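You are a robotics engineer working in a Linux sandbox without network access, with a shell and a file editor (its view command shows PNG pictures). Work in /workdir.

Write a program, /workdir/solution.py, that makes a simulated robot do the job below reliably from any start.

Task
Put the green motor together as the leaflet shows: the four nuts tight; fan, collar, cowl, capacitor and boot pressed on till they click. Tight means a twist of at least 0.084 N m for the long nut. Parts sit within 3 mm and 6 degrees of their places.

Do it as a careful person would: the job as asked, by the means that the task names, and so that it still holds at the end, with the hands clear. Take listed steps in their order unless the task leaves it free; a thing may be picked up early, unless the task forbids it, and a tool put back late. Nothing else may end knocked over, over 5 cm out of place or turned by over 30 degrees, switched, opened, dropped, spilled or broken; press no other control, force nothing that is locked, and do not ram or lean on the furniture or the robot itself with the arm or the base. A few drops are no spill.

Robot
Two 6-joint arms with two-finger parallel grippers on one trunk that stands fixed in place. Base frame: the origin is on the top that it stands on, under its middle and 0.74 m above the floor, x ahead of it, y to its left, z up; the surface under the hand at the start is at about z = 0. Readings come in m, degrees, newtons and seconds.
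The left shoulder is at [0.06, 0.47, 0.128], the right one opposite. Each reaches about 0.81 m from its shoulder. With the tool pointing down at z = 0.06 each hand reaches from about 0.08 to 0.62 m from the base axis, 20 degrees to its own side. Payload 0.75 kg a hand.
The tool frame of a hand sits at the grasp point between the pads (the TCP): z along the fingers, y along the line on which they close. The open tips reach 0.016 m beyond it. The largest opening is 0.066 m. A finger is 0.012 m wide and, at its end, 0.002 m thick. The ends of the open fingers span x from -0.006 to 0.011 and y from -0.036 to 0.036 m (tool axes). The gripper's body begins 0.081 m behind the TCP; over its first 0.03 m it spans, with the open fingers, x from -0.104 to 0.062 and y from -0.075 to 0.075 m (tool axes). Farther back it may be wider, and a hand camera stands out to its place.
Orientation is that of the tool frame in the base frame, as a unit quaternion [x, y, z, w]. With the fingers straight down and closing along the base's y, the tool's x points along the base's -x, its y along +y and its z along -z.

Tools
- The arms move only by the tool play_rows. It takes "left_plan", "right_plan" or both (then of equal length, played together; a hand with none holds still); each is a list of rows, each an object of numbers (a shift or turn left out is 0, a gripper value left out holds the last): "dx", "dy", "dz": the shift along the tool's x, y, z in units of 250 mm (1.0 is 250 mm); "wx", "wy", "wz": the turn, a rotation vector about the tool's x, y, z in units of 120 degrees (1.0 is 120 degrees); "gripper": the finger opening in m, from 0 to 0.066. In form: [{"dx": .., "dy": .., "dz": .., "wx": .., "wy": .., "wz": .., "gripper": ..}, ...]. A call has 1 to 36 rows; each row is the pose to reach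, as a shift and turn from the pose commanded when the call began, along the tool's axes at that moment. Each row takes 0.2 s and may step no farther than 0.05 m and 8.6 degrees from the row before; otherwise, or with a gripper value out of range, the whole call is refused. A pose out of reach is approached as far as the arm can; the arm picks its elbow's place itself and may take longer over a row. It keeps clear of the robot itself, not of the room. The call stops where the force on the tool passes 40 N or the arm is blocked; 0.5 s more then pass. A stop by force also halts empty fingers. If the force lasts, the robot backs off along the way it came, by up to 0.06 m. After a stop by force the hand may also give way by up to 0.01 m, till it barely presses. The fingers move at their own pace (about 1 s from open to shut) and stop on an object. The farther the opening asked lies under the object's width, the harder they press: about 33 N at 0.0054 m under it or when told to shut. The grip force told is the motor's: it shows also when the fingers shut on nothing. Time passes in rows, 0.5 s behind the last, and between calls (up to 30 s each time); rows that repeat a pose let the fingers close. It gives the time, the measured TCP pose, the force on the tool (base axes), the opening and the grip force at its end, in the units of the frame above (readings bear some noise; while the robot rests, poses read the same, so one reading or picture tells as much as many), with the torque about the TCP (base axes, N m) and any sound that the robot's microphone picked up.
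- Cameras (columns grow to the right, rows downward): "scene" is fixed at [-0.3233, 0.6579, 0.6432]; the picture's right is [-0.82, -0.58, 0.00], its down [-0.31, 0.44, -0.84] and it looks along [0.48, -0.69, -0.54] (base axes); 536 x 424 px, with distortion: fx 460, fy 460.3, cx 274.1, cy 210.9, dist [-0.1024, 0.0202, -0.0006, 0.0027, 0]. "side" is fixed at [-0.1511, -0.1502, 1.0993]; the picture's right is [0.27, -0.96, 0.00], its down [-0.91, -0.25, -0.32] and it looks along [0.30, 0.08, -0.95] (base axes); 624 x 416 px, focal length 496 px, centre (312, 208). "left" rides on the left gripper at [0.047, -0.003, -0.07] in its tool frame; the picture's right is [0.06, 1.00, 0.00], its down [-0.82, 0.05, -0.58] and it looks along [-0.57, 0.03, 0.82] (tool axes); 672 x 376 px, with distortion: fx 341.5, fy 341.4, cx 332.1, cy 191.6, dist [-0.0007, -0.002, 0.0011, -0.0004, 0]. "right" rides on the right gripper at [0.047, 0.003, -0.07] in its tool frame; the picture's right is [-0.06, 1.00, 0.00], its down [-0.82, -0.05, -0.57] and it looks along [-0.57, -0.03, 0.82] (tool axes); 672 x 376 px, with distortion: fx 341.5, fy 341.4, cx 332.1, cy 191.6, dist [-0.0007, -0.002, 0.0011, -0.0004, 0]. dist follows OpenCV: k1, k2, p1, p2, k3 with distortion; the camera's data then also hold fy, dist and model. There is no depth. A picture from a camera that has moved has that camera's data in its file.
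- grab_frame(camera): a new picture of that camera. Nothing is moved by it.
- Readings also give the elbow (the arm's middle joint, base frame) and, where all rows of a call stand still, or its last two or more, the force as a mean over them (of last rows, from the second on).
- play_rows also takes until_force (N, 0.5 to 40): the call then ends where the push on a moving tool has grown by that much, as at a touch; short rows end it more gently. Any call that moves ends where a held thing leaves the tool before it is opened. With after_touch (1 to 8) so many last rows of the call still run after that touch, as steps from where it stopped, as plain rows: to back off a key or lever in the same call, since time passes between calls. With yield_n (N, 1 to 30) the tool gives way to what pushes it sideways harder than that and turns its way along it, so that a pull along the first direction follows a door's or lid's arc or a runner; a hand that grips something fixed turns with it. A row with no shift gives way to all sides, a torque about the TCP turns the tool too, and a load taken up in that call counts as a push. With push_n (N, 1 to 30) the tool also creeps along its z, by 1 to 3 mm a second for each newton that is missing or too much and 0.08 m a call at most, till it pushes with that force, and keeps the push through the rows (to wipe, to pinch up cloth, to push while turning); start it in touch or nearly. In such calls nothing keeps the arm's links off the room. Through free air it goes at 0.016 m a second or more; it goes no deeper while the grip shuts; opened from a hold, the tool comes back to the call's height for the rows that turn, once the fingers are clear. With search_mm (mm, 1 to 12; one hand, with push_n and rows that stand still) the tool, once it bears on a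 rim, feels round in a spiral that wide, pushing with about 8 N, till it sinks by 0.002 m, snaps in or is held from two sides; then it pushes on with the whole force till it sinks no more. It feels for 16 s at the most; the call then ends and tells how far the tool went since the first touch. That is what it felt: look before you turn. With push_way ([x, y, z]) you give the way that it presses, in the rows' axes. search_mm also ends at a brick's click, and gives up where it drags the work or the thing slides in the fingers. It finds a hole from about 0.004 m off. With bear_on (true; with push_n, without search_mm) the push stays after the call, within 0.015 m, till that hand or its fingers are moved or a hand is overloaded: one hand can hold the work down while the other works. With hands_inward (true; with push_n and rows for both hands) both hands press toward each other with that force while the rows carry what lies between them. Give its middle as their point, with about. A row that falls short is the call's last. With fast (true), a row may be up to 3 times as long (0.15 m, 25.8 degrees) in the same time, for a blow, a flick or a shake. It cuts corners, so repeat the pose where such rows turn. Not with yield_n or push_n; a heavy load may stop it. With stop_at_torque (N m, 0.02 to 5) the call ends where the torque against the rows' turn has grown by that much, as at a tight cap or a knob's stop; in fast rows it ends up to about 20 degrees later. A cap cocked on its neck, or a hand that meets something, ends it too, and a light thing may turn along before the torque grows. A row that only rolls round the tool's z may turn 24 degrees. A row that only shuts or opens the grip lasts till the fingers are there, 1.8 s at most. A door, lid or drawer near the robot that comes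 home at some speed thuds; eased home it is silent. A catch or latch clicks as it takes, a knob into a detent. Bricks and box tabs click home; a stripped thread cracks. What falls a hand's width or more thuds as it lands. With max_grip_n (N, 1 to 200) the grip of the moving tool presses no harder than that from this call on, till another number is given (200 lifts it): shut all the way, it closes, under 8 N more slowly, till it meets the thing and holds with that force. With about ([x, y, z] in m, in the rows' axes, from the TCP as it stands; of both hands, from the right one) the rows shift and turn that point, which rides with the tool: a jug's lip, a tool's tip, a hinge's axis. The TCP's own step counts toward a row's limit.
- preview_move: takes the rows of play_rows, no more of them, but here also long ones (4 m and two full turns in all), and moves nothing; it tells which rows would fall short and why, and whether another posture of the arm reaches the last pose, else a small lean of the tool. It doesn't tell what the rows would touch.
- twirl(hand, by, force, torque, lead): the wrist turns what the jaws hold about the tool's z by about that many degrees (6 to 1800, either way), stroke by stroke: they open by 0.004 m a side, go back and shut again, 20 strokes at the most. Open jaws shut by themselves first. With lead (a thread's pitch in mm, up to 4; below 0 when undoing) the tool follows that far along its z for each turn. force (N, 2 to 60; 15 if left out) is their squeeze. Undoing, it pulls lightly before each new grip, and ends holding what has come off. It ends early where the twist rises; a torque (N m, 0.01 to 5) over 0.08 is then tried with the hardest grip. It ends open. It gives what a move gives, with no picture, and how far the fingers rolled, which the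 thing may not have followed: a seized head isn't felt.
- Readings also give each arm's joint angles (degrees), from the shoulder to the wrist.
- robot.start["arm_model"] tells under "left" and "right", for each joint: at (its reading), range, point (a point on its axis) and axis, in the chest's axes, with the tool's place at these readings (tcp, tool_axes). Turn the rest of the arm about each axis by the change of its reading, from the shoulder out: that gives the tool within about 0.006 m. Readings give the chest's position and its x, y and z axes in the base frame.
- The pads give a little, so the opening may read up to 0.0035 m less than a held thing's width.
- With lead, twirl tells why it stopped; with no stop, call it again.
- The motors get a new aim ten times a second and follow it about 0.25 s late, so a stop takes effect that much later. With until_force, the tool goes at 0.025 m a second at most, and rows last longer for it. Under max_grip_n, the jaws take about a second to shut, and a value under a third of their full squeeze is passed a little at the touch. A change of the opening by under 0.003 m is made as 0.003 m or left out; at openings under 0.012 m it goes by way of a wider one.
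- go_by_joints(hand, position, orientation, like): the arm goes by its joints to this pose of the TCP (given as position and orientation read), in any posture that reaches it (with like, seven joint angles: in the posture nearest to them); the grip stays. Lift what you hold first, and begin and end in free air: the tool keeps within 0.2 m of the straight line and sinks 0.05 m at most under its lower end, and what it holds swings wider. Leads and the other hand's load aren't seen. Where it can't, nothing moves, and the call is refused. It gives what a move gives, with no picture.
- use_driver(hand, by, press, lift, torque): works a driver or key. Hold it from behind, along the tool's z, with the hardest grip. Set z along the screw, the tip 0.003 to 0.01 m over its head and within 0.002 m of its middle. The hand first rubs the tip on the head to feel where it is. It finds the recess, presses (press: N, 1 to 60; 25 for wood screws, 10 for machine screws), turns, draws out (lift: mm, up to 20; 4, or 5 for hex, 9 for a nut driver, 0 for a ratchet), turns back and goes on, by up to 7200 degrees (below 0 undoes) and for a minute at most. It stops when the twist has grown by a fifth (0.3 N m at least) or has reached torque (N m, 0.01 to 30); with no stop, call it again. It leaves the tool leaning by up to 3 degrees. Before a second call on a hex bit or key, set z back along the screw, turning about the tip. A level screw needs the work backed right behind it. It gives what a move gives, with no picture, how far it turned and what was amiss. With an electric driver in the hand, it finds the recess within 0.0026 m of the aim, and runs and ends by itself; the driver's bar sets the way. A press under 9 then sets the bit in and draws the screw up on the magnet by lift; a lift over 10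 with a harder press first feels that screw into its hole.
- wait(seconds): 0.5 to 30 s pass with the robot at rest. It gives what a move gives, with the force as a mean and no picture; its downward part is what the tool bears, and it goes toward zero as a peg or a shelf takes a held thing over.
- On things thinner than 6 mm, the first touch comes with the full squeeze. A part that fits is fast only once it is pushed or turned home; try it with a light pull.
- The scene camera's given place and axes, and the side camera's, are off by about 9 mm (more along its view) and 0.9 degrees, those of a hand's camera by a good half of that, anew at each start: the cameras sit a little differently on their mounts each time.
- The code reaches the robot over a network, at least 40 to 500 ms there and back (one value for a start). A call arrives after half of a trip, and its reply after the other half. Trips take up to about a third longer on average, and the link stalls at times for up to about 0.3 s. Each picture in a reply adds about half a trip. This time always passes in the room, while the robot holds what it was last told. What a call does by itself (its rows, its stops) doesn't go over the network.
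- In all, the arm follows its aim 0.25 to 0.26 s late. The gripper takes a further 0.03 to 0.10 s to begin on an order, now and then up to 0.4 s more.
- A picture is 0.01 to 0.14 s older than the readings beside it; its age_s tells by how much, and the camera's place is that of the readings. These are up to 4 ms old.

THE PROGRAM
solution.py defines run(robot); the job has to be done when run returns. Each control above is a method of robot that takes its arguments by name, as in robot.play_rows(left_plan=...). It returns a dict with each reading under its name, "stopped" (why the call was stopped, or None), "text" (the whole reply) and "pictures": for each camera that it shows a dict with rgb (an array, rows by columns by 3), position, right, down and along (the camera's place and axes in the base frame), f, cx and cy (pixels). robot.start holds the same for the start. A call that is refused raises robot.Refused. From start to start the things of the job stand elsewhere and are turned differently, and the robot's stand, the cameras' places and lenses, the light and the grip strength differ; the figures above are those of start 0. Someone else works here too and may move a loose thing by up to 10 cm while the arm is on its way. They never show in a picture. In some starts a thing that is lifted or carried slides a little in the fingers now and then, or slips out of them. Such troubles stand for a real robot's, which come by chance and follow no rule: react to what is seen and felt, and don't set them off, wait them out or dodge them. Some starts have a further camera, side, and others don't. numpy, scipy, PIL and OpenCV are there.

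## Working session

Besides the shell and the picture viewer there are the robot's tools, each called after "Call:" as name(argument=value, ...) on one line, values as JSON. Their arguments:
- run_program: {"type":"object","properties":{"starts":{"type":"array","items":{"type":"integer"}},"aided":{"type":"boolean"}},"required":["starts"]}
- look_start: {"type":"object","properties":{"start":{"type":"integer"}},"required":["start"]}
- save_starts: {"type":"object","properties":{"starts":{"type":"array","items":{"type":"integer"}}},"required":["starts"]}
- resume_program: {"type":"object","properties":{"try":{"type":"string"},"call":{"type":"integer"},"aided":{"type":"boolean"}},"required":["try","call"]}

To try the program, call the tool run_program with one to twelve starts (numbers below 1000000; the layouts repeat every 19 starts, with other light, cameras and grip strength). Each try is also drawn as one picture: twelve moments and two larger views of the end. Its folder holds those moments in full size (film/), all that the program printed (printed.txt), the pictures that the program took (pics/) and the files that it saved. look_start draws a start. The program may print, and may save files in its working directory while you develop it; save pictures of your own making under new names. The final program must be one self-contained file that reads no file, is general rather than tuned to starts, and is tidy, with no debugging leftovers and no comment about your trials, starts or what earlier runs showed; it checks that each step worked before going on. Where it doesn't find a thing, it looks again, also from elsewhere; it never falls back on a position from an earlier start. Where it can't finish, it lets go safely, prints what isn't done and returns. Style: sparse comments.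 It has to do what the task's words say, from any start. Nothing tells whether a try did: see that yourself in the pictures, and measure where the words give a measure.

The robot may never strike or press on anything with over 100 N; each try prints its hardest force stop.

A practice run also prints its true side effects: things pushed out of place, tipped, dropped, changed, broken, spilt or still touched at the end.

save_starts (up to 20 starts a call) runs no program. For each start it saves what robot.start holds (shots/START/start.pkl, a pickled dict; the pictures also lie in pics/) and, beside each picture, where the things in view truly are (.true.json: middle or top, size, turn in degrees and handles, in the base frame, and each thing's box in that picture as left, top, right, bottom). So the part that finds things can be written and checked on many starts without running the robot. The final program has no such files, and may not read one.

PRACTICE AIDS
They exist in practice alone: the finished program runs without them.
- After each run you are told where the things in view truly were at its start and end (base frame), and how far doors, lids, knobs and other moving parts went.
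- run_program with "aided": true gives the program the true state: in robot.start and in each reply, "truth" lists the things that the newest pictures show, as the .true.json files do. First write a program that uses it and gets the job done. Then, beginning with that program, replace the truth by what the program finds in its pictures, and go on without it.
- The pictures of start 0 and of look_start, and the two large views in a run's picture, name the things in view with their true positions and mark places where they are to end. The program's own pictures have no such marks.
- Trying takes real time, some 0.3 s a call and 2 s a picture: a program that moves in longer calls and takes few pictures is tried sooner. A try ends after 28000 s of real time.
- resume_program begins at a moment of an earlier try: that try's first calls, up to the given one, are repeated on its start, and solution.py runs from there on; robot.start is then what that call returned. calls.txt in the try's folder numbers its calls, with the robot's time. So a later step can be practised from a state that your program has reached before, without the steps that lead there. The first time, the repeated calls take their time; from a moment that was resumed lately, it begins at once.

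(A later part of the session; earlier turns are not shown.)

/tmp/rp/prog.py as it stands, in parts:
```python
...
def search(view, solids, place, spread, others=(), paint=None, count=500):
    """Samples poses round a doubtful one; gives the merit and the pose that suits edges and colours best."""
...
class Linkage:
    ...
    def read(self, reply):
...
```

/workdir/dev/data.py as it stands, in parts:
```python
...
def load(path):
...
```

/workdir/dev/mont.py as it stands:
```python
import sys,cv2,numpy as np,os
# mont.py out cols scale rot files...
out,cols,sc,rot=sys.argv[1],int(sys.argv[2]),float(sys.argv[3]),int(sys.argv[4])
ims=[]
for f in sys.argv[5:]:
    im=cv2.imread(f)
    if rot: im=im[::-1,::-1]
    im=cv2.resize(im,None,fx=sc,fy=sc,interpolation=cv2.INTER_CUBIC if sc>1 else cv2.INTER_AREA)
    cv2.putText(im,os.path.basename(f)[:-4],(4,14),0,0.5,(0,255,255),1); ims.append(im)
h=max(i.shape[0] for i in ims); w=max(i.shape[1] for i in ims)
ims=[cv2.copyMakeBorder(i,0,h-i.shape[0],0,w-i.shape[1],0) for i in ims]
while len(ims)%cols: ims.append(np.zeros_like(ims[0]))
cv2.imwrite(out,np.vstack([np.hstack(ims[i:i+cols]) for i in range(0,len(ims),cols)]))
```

View /workdir/v/a.png

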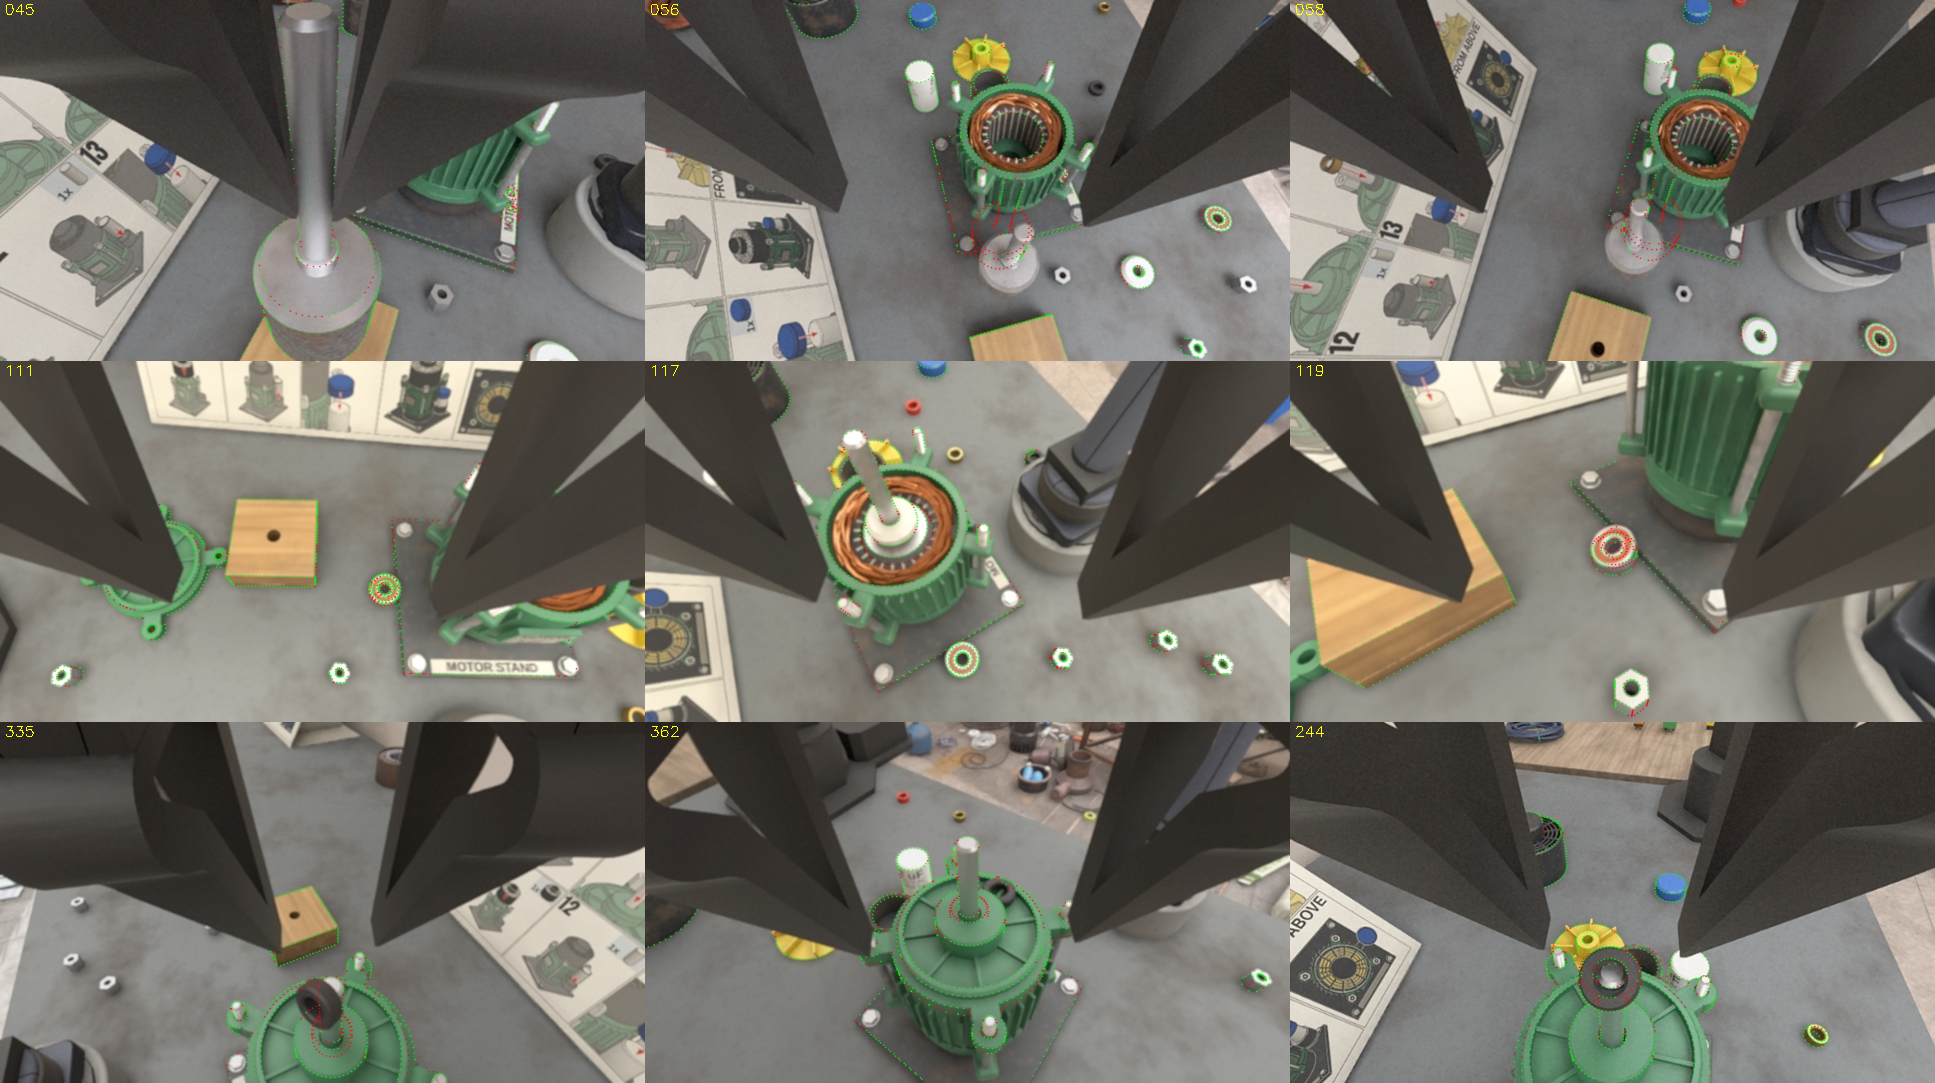

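```bash
cd /workdir; python - <<'EOF'
import glob,re,collections
runs=0; rows=[]
for f in sorted(glob.glob('runs/0*/log.txt')):
    L=open(f).read().splitlines(); name=f.split('/')[1]
    picks=sum(' closed ' in l for l in L)
    ev=[(i,l) for i,l in enumerate(L) if 'TROUBLE' in l and ('slipped' in l or 'not in the fingers' in l or 'not on its place' in l)]
    if int(name[:3])<24: continue
    runs+=picks
    for i,l in ev:
        part=re.search(r'TROUBLE the (.*?) (has|is)',l).group(1); kind='slip' if 'slipped' in l else 'fing' if 'fingers' in l else 'place'
        prev=next((x.split('] ')[1].split()[0] for x in L[i::-1] if re.search(r'\] (deliver|closed|gate|set down|=====|near|stroke)',x)),'')
        nxt=next((x.split('] ',1)[1][:60] for x in L[i+1:] if re.search(r'\] (plan|stand up|checked|TROUBLE|relay|drag)',x)),'')
        print(name,l.split()[0][1:],part,kind,'after',prev,'->',re.sub(r'\s+',' ',nxt))
print('picks',runs)
EOF
```

```text
024_start46 87 slinger slip after deliver -> plan slinger left 6.76 [90.16 66.31 -0.01] tilt 30.0 [ 83.49
024_start46 799 cowl slip after closed -> plan cowl right 1.18 [ 180.06 -355.44 -0. ] tilt 0.01 [ 4
024_start52 183 end shield slip after closed -> plan end shield left 2.58 [193.89 258.85 0. ] tilt 0.02 [
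024_start53 1059 nut slip after set -> stand up nut Lying left 3.3 43.97 [ 97.64 10.22 135.84 -85.
024_start53 1644 dust seal slip after gate -> checked dust seal None None [ 0.1 -0.24 50.45 0. -0
030_start60 247 nut slip after deliver -> relay 4.26 left 10.0 [-15. 180.]
030_start62 417 nut slip after deliver -> plan nut left 4.92 [-43.65 215.55 -0.01] tilt 0.01 [112. 
030_start62 533 dust seal place after near -> TROUBLE the dust seal was not found 
030_start63 445 nut slip after deliver -> relay 2.01 left 20.0 [ 60. 195.]
030_start72 465 nut slip after set -> stand up nut Lying left 6.47 29.08 [ 69.64 24.7 102.62 29
031_start62 235 dust seal slip after deliver -> plan dust seal right 8.56 [-26.98 -78.23 0.01] tilt 28.01 
031_start72 160 end shield slip after deliver -> plan end shield left 3.79 [208.42 240.79 -0. ] tilt 20.0 [
031_start72 229 dust seal slip after deliver -> plan dust seal right 2.98 [ 51.7 -167.62 0.01] tilt 0.0
031_start82 785 dust seal slip after closed -> plan dust seal right 3.27 [ 36.85 -164.97 0.37] tilt 0.0
032_start101 467 nut slip after deliver -> plan nut left 4.48 [ 55.4 171.69 -0.01] tilt 0.04 [ 91.47 
032_start101 1053 cowl fing after deliver -> plan cowl right 1.51 [ 73.88 135.75 -0. ] tilt 19.99 [89.2
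032_start103 120 bearing slip after deliver -> plan bearing left 3.25 [-38.73 203.07 0.01] tilt 10.0 [109
032_start104 276 nut slip after closed -> plan nut right 8.51 [70.34 96.98 0. ] tilt 0.0 [88.76 51.3
032_start105 301 nut slip after deliver -> plan nut left 4.36 [ -6.2 255.49 0.02] tilt 0.03 [106.64 
032_start105 908 cowl slip after deliver -> plan cowl right 0.5 [ 309.83 -345.64 -0.02] tilt 0.04 [ 25
032_start106 214 slinger slip after near -> checked slinger 0.87 1.0 [ -0.03 -0.25 0.7 0.19 0.29
032_start106 825 fan slip after deliver -> plan fan right 3.01 [ 33.03 -115.25 0.06] tilt 19.97 [ 9
032_start108 491 dust seal slip after closed -> plan dust seal right 3.74 [ 110.57 -263.14 -0. ] tilt 0.0
032_start110 280 nut slip after deliver -> relay 0.39 left 10.0 [105. 90.]
036_start104 104 bearing slip after deliver -> TROUBLE the bearing was not found 
036_start104 337 boot place after deliver -> TROUBLE the boot was not found 
036_start105 370 dust seal place after ===== -> TROUBLE the dust seal was not found 
036_start105 580 boot place after deliver -> plan boot right 5.47 [ 177.3 -187.5 -0.01] tilt 20.04 [ 
036_start107 450 boot place after deliver -> TROUBLE the boot was not found 
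036_start109 47 rotor slip after deliver -> TROUBLE the rotor was not found 
036_start109 147 slinger place after near -> TROUBLE the slinger cannot be stood up 
picks 683
```

```bash
cd /workdir; export OMP_NUM_THREADS=1; grep -l "rotor Lying" runs/*/log.txt | tr '\n' ' '; echo; for f in $(grep -l "stand up rotor" runs/*/log.txt); do echo $f; sed -n '/stand up rotor/,$p' $f | grep -E "stand up rotor|closed rotor|truth cleaned|TROUBLE|RESULT|checked rotor|feel rotor" | head -14 | cut -c1-150 | sed -E 's/ +/ /g' | awk '!/feel/ || !s++'; done 2>/dev/null | head -70; python - <<'EOF'
import glob,pickle
def recs(run):
    n=0
    for f in sorted(glob.glob('runs/%s/rec*.pkl'%run)):
        fh=open(f,'rb')
        if f.endswith('000.pkl'): pickle.load(fh)
        while True:
            try: name,kw,d=pickle.load(fh)
            except EOFError: break
            n+=1
            if name=='grab_frame': yield n,d
for run,name,lo in (('036_start109','rotor',44),('036_start104','bearing',104),('036_start107','boot',436),('036_start105','dust seal',330)):
    last=None
    for n,d in recs(run):
        for t in d.get('truth') or []:
            if name in t['name'] and n>=lo:
                k=(t['centre'],t['tilt'],t['foot_top_z'])
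                if k!=last: print(run,n,k)
                last=k
EOF
```

```text
036_start109 45 ([0.178, 0.156, 0.124], 1, [0.041, 0.207])
036_start109 51 ([0.173, 0.075, 0.083], 0, [0.0, 0.165])
036_start109 182 ([0.318, 0.034, 0.022], 90, [-0.002, 0.047])
036_start109 185 ([0.318, 0.034, 0.022], 90, [-0.003, 0.047])
036_start104 108 ([0.141, 0.059, 0.008], 159, [-0.002, 0.018])
036_start107 440 ([0.074, -0.087, 0.014], 22, [-0.003, 0.03])
036_start105 330 ([0.187, -0.073, 0.19], 0, [0.186, 0.194])
036_start105 335 ([0.183, -0.073, 0.175], 76, [0.161, 0.189])
036_start105 360 ([0.162, -0.07, 0.119], 180, [0.115, 0.123])
```

```bash
cd /workdir; sed -n '/def colour/,/^class Fit/p' src/d_view.py | grep -v "^$" | head -130; sed -n '/^def search/,$p' src/d_view.py | head -5 >/dev/null; grep -n "^def \|^class \|    def " src/d_view.py | tr '\n' ' '; sed -n '/def weigh/,/^class Thing/p' src/e_world.py
```

```text
    def colour(self, name):
        """How well each pixel suits a colour, from 0 to 1. A pale gleam right beside brass is brass too."""
        hue, saturation, brightness = self.tones
        middle, width, (s0, s1), (b0, b1) = COLOURS[name]
        suits = ramp(np.abs(wrap(hue - middle)), width + 6, width) * ramp(saturation, s0, s1) * ramp(brightness, b0, b1)
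        return np.maximum(suits, self.colour("gleam") * cv2.dilate(suits, np.ones((7, 7)))) if name == "brass" else suits
    def edges(self, pixels, normals, reach, pitch=0.5):
        """Offsets along the normals at which the colour changes across them, and how strongly."""
        half = int(np.ceil(reach / pitch)) + 2
        steps = pitch * np.arange(-half, half + 1)
        line = pixels[:, None] + steps[None, :, None] * normals[:, None]
        beside = (normals[:, ::-1] * [1, -1])[:, None]
        one, middle, other = (self.sample(line + k * beside) for k in (-1, 0, 1))
        profile = (one + middle + other) / 3
        across = contrast((profile[:, 2:] - profile[:, :-2]) / (2 * pitch))
        strength = np.sqrt(np.maximum(across - 2 * contrast((one - other)[:, 1:-1] / 2), 0))
        low, mid, high = across[:, :-2] ** 0.5, across[:, 1:-1] ** 0.5, across[:, 2:] ** 0.5
        peak = (mid > low) & (mid >= high) & (strength[:, 1:-1] > 1.5)
        offsets = steps[2:-2] + 0.5 * pitch * (low - high) / np.minimum(low - 2 * mid + high, -1e-6)
        return np.where(peak, offsets, 0), np.where(peak, strength[:, 1:-1], 0)
    def trace(self, solids, place, others=(), spacing=3.5):
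        """The visible lines of a shape: its own points, their pixels and the outward normals there."""
        eye = inverse(place)[:3, 3]
        points, tangents, outward = outline(solids, eye, spacing * norm(eye) / self.focal[0])
        seen = carry(place, points)
        pixels = self.project(seen)
        along = unit(self.project(carry(place, points + 0.1 * tangents)) - pixels)
        normals = along[:, ::-1] * [1, -1]
        side = ((self.project(carry(place, points + 0.1 * outward)) - pixels) * normals).sum(1)
        normals *= np.where(side < 0, -1, 1)[:, None]
        keep = self.inside(pixels) & (seen[:, 2] > 10)
        keep[keep] = ~screened(others, carry(place, points + 0.15 * outward)[keep])
        return points[keep], pixels[keep], normals[keep], keep.mean()
def direction_bins(normals, shift=0.0):
    return np.rint(np.arctan2(normals[..., 1], normals[..., 0]) * 12 / np.pi + shift).astype(int) % 12
def ramp(value, low, high):
    return np.clip((value - low) / (high - low), 0, 1)
def contrast(change):
    grey = change.mean(-1)
    return grey ** 2 + 2 * ((change - grey[..., None]) ** 2).sum(-1)
def screened(others, points):
    """Which points of the camera's frame lie behind these shapes."""
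    out = np.zeros(len(points), bool)
    for solids, place in others:
        back = inverse(place)
        out |= hidden(solids, carry(back, points), back[:3, 3])
    return out
class Fit:
16:def on_bench(points): 20:class View: 23:    def __init__(self, picture): 34:    def bend(self, flat): 42:    def project(self, points): 45:    def pixels(self, points): 49:    def rays(self, pixels): 56:    def on_level(self, pixels, z): 60:    def inside(self, pixels, margin=3): 65:    def image(self): 68:    def sample(self, pixels): 76:    def gaps(self): 88:    def cover(self, shapes, margin=0): 101:    def tones(self): 126:    def colour(self, name): 133:    def edges(self, pixels, normals, reach, pitch=0.5): 148:    def trace(self, solids, place, others=(), spacing=3.5): 163:def direction_bins(normals, shift=0.0): 167:def ramp(value, low, high): 171:def contrast(change): 176:def screened(others, points): 185:class Fit: 191:    def __init__(self, view, solids, place, spread, reach=4.0, others=(), start=None): 201:    def settle(self, prior, reach): 233:def search(view, solids, place, spread, others=(), paint=None, count=500): 242:    def shown(steps, points): 247:    def rate(steps, width):     def weigh(self, rows, expected, fit, blur):
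        """The correction that a fit asks for, the doubt that it removes, and how surprising it is."""
        offset = step_between(expected, fit.place)
        soften = np.linalg.inv(np.eye(6) + fit.information @ blur)
        information = soften @ fit.information
        vector = soften @ (fit.information @ offset + fit.pull)
        across = self.spread @ rows.T
        inner = np.linalg.inv(np.eye(6) + information @ rows @ across)
        weights = inner @ vector
        return across @ weights, across @ inner @ information @ across.T, weights @ rows @ across @ weights

    def correct(self, correction, certainty):
        self.spread -= (certainty + certainty.T) / 2
        for member in self.members:
            member.correct(correction[member.span])


class Thing:
```

```bash
cd /workdir; export OMP_NUM_THREADS=1; ls runs/036_start109/o | awk -F. '$1>=176 && $1<=215' | tr '\n' ' '; ls runs/036_start10[4579]/state*| sed 's/runs.036_start//' | tr '\n' ' '; python dev/mont.py v/a.png 3 0.42 0 $(ls runs/036_start109/o/* | awk -F'[/.]' '$4>=180' | head -3) $(ls runs/036_start107/o/* | awk -F'[/.]' '$4>=451' | head -3)
```

```text
177.jpg 180.jpg 182.jpg 185.jpg 187.jpg 189.jpg 192.jpg 194.jpg 196.jpg 201.jpg 203.jpg 205.jpg 208.jpg 215.jpg 104/state_bearing_109.pkl 104/state_bearing_90.pkl 104/state_boot_290.pkl 104/state_boot_338.pkl 104/state_capacitor_172.pkl 104/state_capacitor_232.pkl 104/state_gatecapacitor_201.pkl 104/state_gatecapacitor_263.pkl 104/state_gaterotor_57.pkl 104/state_gateslinger_82.pkl 104/state_presscapacitor_271.pkl 104/state_rotor_38.pkl 104/state_slinger_65.pkl 104/state_takeoffcapacitor_209.pkl 105/state_bearing_99.pkl 105/state_boot_537.pkl 105/state_boot_581.pkl 105/state_capacitor_447.pkl 105/state_capacitor_493.pkl 105/state_dustseal_291.pkl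 105/state_dustseal_371.pkl 105/state_endshield_244.pkl 105/state_gatebearing_236.pkl 105/state_gateboot_603.pkl 105/state_gatecapacitor_465.pkl 105/state_gatecapacitor_512.pkl 105/state_gateendshield_276.pkl 105/state_gateendshield_283.pkl 105/state_gaterotor_57.pkl 105/state_gateslinger_91.pkl 105/state_pressboot_610.pkl 105/state_presscapacitor_520.pkl 105/state_pressdustseal_335.pkl 105/state_rotor_40.pkl 105/state_slinger_65.pkl 105/state_takeoffcapacitor_473.pkl 107/state_bearing_107.pkl 107/state_boot_403.pkl 107/state_boot_451.pkl 107/state_capacitor_347.pkl 107/state_dustseal_187.pkl 107/state_dustseal_283.pkl 107/state_endshield_148.pkl 107/state_gatebearing_140.pkl 107/state_gatecapacitor_376.pkl 107/state_gateendshield_173.pkl 107/state_gateendshield_179.pkl 107/state_gaterotor_47.pkl 107/state_gateslinger_99.pkl 107/state_presscapacitor_385.pkl 107/state_rotor_30.pkl 107/state_slinger_55.pkl 107/state_takeoffdustseal_239.pkl 109/state_boot_249.pkl 109/state_capacitor_197.pkl 109/state_gatecapacitor_221.pkl 109/state_gateslinger_129.pkl 109/state_pressboot_285.pkl 109/state_pressboot_311.pkl 109/state_presscapacitor_229.pkl 109/state_rotor_36.pkl 109/state_rotor_52.pkl 109/state_slinger_148.pkl 109/state_slinger_197.pkl 109/state_slinger_89.pkl 
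```

View /workdir/v/a.png

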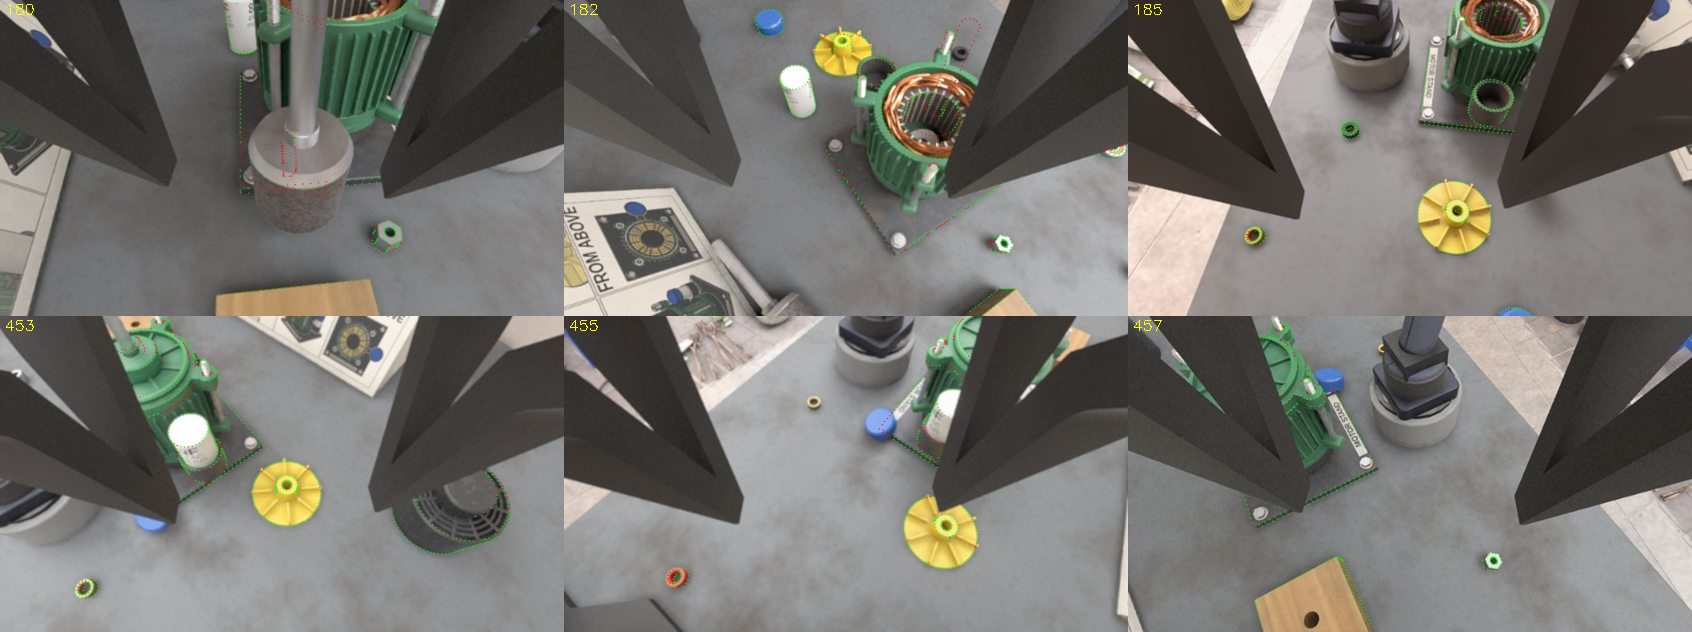

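```bash
cd /workdir; sed -n '1,18p;74,124p' src/d_view.py | grep -v "^$"; sed -n '/^class Fit/,$p' src/d_view.py | grep -v "^$"; grep -n "def outline" -A14 src/b_shapes.py
```

```text
# ---------------------------------------------------------------- pictures
BENCH_TINT = np.array([0.95, 1.0, 1.05])
# hue, its tolerance, and the ramps of saturation and brightness
COLOURS = {"copper": (20, 8, (0.3, 0.5), (0.3, 0.5)), "green": (147, 22, (0.14, 0.24), (0.2, 0.4)),
           "wood": (30, 7, (0.2, 0.3), (0.5, 0.7)), "yellow": (56, 15, (0.2, 0.38), (0.9, 1.2)),
           "brass": (45, 12, (0.06, 0.2), (0.4, 0.6)), "red": (2, 10, (0.25, 0.4), (0.7, 1.0)),
           "pink": (2, 16, (0.08, 0.2), (0.6, 0.9)), "blue": (220, 12, (0.28, 0.42), (0.7, 1.0)),
           "white": (0, 180, (0.3, 0.2), (1.15, 1.35)), "black": (0, 180, (0.5, 0.35), (0.92, 0.72)),
           "steel": (0, 180, (0.3, 0.18), (0.95, 1.25)), "grey": (0, 180, (0.35, 0.25), (0.5, 0.7)),
           "gleam": (68, 25, (0.02, 0.07), (0.95, 1.15))}
def on_bench(points):
    return (np.abs(points[..., 0] - 155) < 295) & (np.abs(points[..., 1]) < 535)
    @property
    @lru_cache(1)
    def gaps(self):
        """For twelve directions, each pixel's distance from the nearest edge that runs that way."""
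        grey = self.image.mean(-1, keepdims=True)
        layers = np.dstack([grey, 1.4 * (self.image - grey)])
        dx, dy = cv2.Sobel(layers, -1, 1, 0), cv2.Sobel(layers, -1, 0, 1)
        best = (dx ** 2 + dy ** 2).argmax(-1)[..., None]
        slope = np.concatenate([np.take_along_axis(d, best, -1) for d in (dx, dy)], -1)
        lines = cv2.Canny(slope[..., 0].astype(np.int16), slope[..., 1].astype(np.int16), 20, 36, L2gradient=True) > 0
        bins = [direction_bins(slope, shift) for shift in (-1, 0, 1)]
        return np.array([cv2.distanceTransform(np.uint8(~(lines & np.any([b == k for b in bins], 0))), cv2.DIST_L2, 3)
                         for k in range(12)])
    def cover(self, shapes, margin=0):
        """The pixels that these shapes, placed in the camera's frame, may cover."""
        mask = np.zeros(self.rgb.shape[:2], np.uint8)
        for solids, place in shapes:
            for solid in solids:
                points = carry(place, solid.hull)
                points = points[points[:, 2] > 0.25 * norm(points, axis=1)]
                if len(points) > 2:
                    cv2.fillConvexPoly(mask, cv2.convexHull(np.rint(self.project(points)).astype(np.int32)), 1)
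        return cv2.dilate(mask, np.ones((2 * margin + 1,) * 2)) > 0
    @property
    @lru_cache(1)
    def tones(self):
        """Hue, saturation and brightness, taken against the bench top."""
        rows, columns = np.mgrid[:self.size[1], :self.size[0]].astype(np.float32)
        grid = np.dstack([columns, rows])[4::8, 4::8]
        floor = self.on_level(grid, 0)
        bare = ~self.cover(self.screens, 4)[4::8, 4::8] & on_bench(floor)
        values = self.image[4::8, 4::8] + 1
        bare &= np.ptp(values, axis=-1) < 0.3 * values.max(-1)
        bare &= ~self.cover(self.clutter)[4::8, 4::8]
        if bare.sum() < 40:
            bare[:] = True
        values = np.log(values[bare])
        x, y = columns / len(rows[0]) - 0.5, rows / len(rows[0]) - 0.3
        terms = np.dstack([1 + 0 * x, x, y, x * x, x * y, y * y])
        known, level = terms[4::8, 4::8][bare], values.mean(1)
        base, surface = np.median(level), np.zeros(6)
        for _ in range(5):
            weight = 1 / (1 + ((level - base - known @ surface) / 0.07) ** 2) ** 2
            surface = np.linalg.solve(known.T @ (weight[:, None] * known) + 0.1 * np.eye(6),
                                      known.T @ (weight * (level - base)))
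        cast = np.average(values - level[:, None], 0, weight) - np.log(BENCH_TINT)
        light = np.exp(np.float32(base) + (terms @ np.float32(surface)).clip(-0.3, 0.3))
        return cv2.split(cv2.cvtColor(self.image / light[..., None] / np.float32(np.exp(cast)), cv2.COLOR_RGB2HSV))
class Fit:
    """A shape fitted to the edges of a picture.
    place is its pose in the camera's frame; spread is the covariance of a step in its own axes.
    """
    def __init__(self, view, solids, place, spread, reach=4.0, others=(), start=None):
        self.view, self.solids, self.others = view, solids, others
        self.guess, self.place = place, place if start is None else start
        self.score, self.count, self.share, self.swell = 0.0, 0, 0.0, 0.0
        prior = np.zeros((7, 7))
        prior[:6, :6] = np.linalg.inv(spread + 1e-6 * np.eye(6))
        prior[6, 6] = 0.25 ** -2
        while self.settle(prior, reach) and reach > 1.6:
            reach = max(1.6, 0.6 * reach)
    def settle(self, prior, reach):
        points, pixels, normals, self.share = self.view.trace(self.solids, self.place, self.others)
        self.points, self.count = points, len(points)
        if self.count < 10:
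            self.score = 0.0
            return False
        offsets, strength = self.view.edges(pixels, normals, reach + 1)
        merit = strength / (strength + 8)
        slopes = np.array([((self.view.project(carry(nudged(self.place, n), points)) - pixels) * normals).sum(1)
                           for n in np.eye(6) * 0.05]).T / 0.05
        slopes = np.c_[slopes, np.ones(self.count)]
        start = np.r_[step_between(self.guess, self.place), 0]
        step = np.r_[np.zeros(6), self.swell]
        worth = min(1.0, 40 / self.count) / 0.5 ** 2
        for width in reach * np.array([0.7, 0.6, 0.5, 0.45, 0.45]):
            miss = offsets - (slopes @ step)[:, None]
            likely = merit * np.exp(-0.5 * (miss / width) ** 2)
            best = np.arange(self.count), likely.argmax(1)
            weight = worth * likely[best] / (likely[best] + 0.15)
            normal = slopes.T @ (weight[:, None] * slopes)
            pull = slopes.T @ (weight * offsets[best])
            step = np.linalg.solve(normal + prior, pull - prior @ start)
        self.hits = (np.abs(offsets[best] - slopes @ step) < 0.9) & (strength[best] > 2)
        self.score = float(np.mean(np.where(self.hits, strength[best] / (strength[best] + 1), 0)))
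        self.place, self.swell = nudged(self.place, step[:6]), step[6]
        pull = pull - normal[:, :6] @ step[:6]
        gain = normal[:6, 6] / (normal[6, 6] + prior[6, 6])
        self.information = normal[:6, :6] - np.outer(gain, normal[6, :6])
        self.pull = pull[:6] - gain * pull[6]
        return True
def search(view, solids, place, spread, others=(), paint=None, count=500):
    """Samples poses round a doubtful one; gives the merit and the pose that suits edges and colours best."""
    points, pixels, normals, _ = view.trace(solids, place, others, spacing=4.0)
    if len(points) < 8:
        return 0.0, place
    random = np.random.default_rng(0)
    chosen = random.permutation(len(points))[:160]
    points, pixels, bins = points[chosen], pixels[chosen], direction_bins(normals[chosen])
    def shown(steps, points):
        moved = points + steps[:, None, :3] + np.cross(np.radians(steps[:, None, 3:]), points)
        where = np.rint(view.project(carry(place, moved))).astype(int).clip(0, view.size - 1)
        return where[..., 1], where[..., 0]
    def rate(steps, width):
        merit = np.exp(-0.5 * (view.gaps[(bins, *shown(steps, points))] / width) ** 2).sum(1) / (len(points) + 4)
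        for colour, spots in paint or ():
            merit += 0.6 * view.colour(colour)[shown(steps, spots)].mean(1) / len(paint)
        return merit - 0.004 * ((steps @ prior) * steps).sum(1)
    slopes = np.array([(view.project(carry(nudged(place, n), points)) - pixels).ravel() for n in 0.05 * np.eye(6)])
    stiffness = slopes @ slopes.T / 0.05 ** 2 / len(points)
    prior = np.linalg.inv(spread + 1e-6 * np.eye(6))
    doubt = np.sqrt(np.trace(stiffness @ spread))
    steps = random.normal(size=(4 * count, 6)) @ np.linalg.cholesky(spread + 1e-6 * np.eye(6)).T
    for width in np.geomspace(np.clip(doubt / 4, 1.5, 6), 1.0, 3 + int(min(doubt / 4, 5))):
        merit = np.concatenate([rate(batch, width) for batch in np.array_split(steps, len(steps) // 300 + 1)])
        best = steps[np.argsort(-merit)[:count // 20]]
        scatter = np.linalg.cholesky(np.linalg.inv(4 * prior + stiffness / (0.7 * width) ** 2))
        steps = np.vstack([best, np.repeat(best, 20, 0) + random.normal(size=(20 * len(best), 6)) @ scatter.T])
    return merit.max(), nudged(place, best[0])
161:def outline(solids, eye, gap):
162-    """The lines of these solids that they do not hide themselves."""
163-    found = [s.lines(eye, gap) for s in solids if s.seen]
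164-    points, tangents, outward = (np.vstack(column) for column in zip(*found))
165-    keep = ~hidden(solids, points + 0.15 * outward, eye)
166-    return points[keep], tangents[keep], outward[keep]
167-
168-
169-def hidden(solids, points, eye):
170-    out = np.zeros(len(points), bool)
171-    for solid in solids:
172-        out |= solid.hides(points, eye)
173-    return out
174-
175-
```

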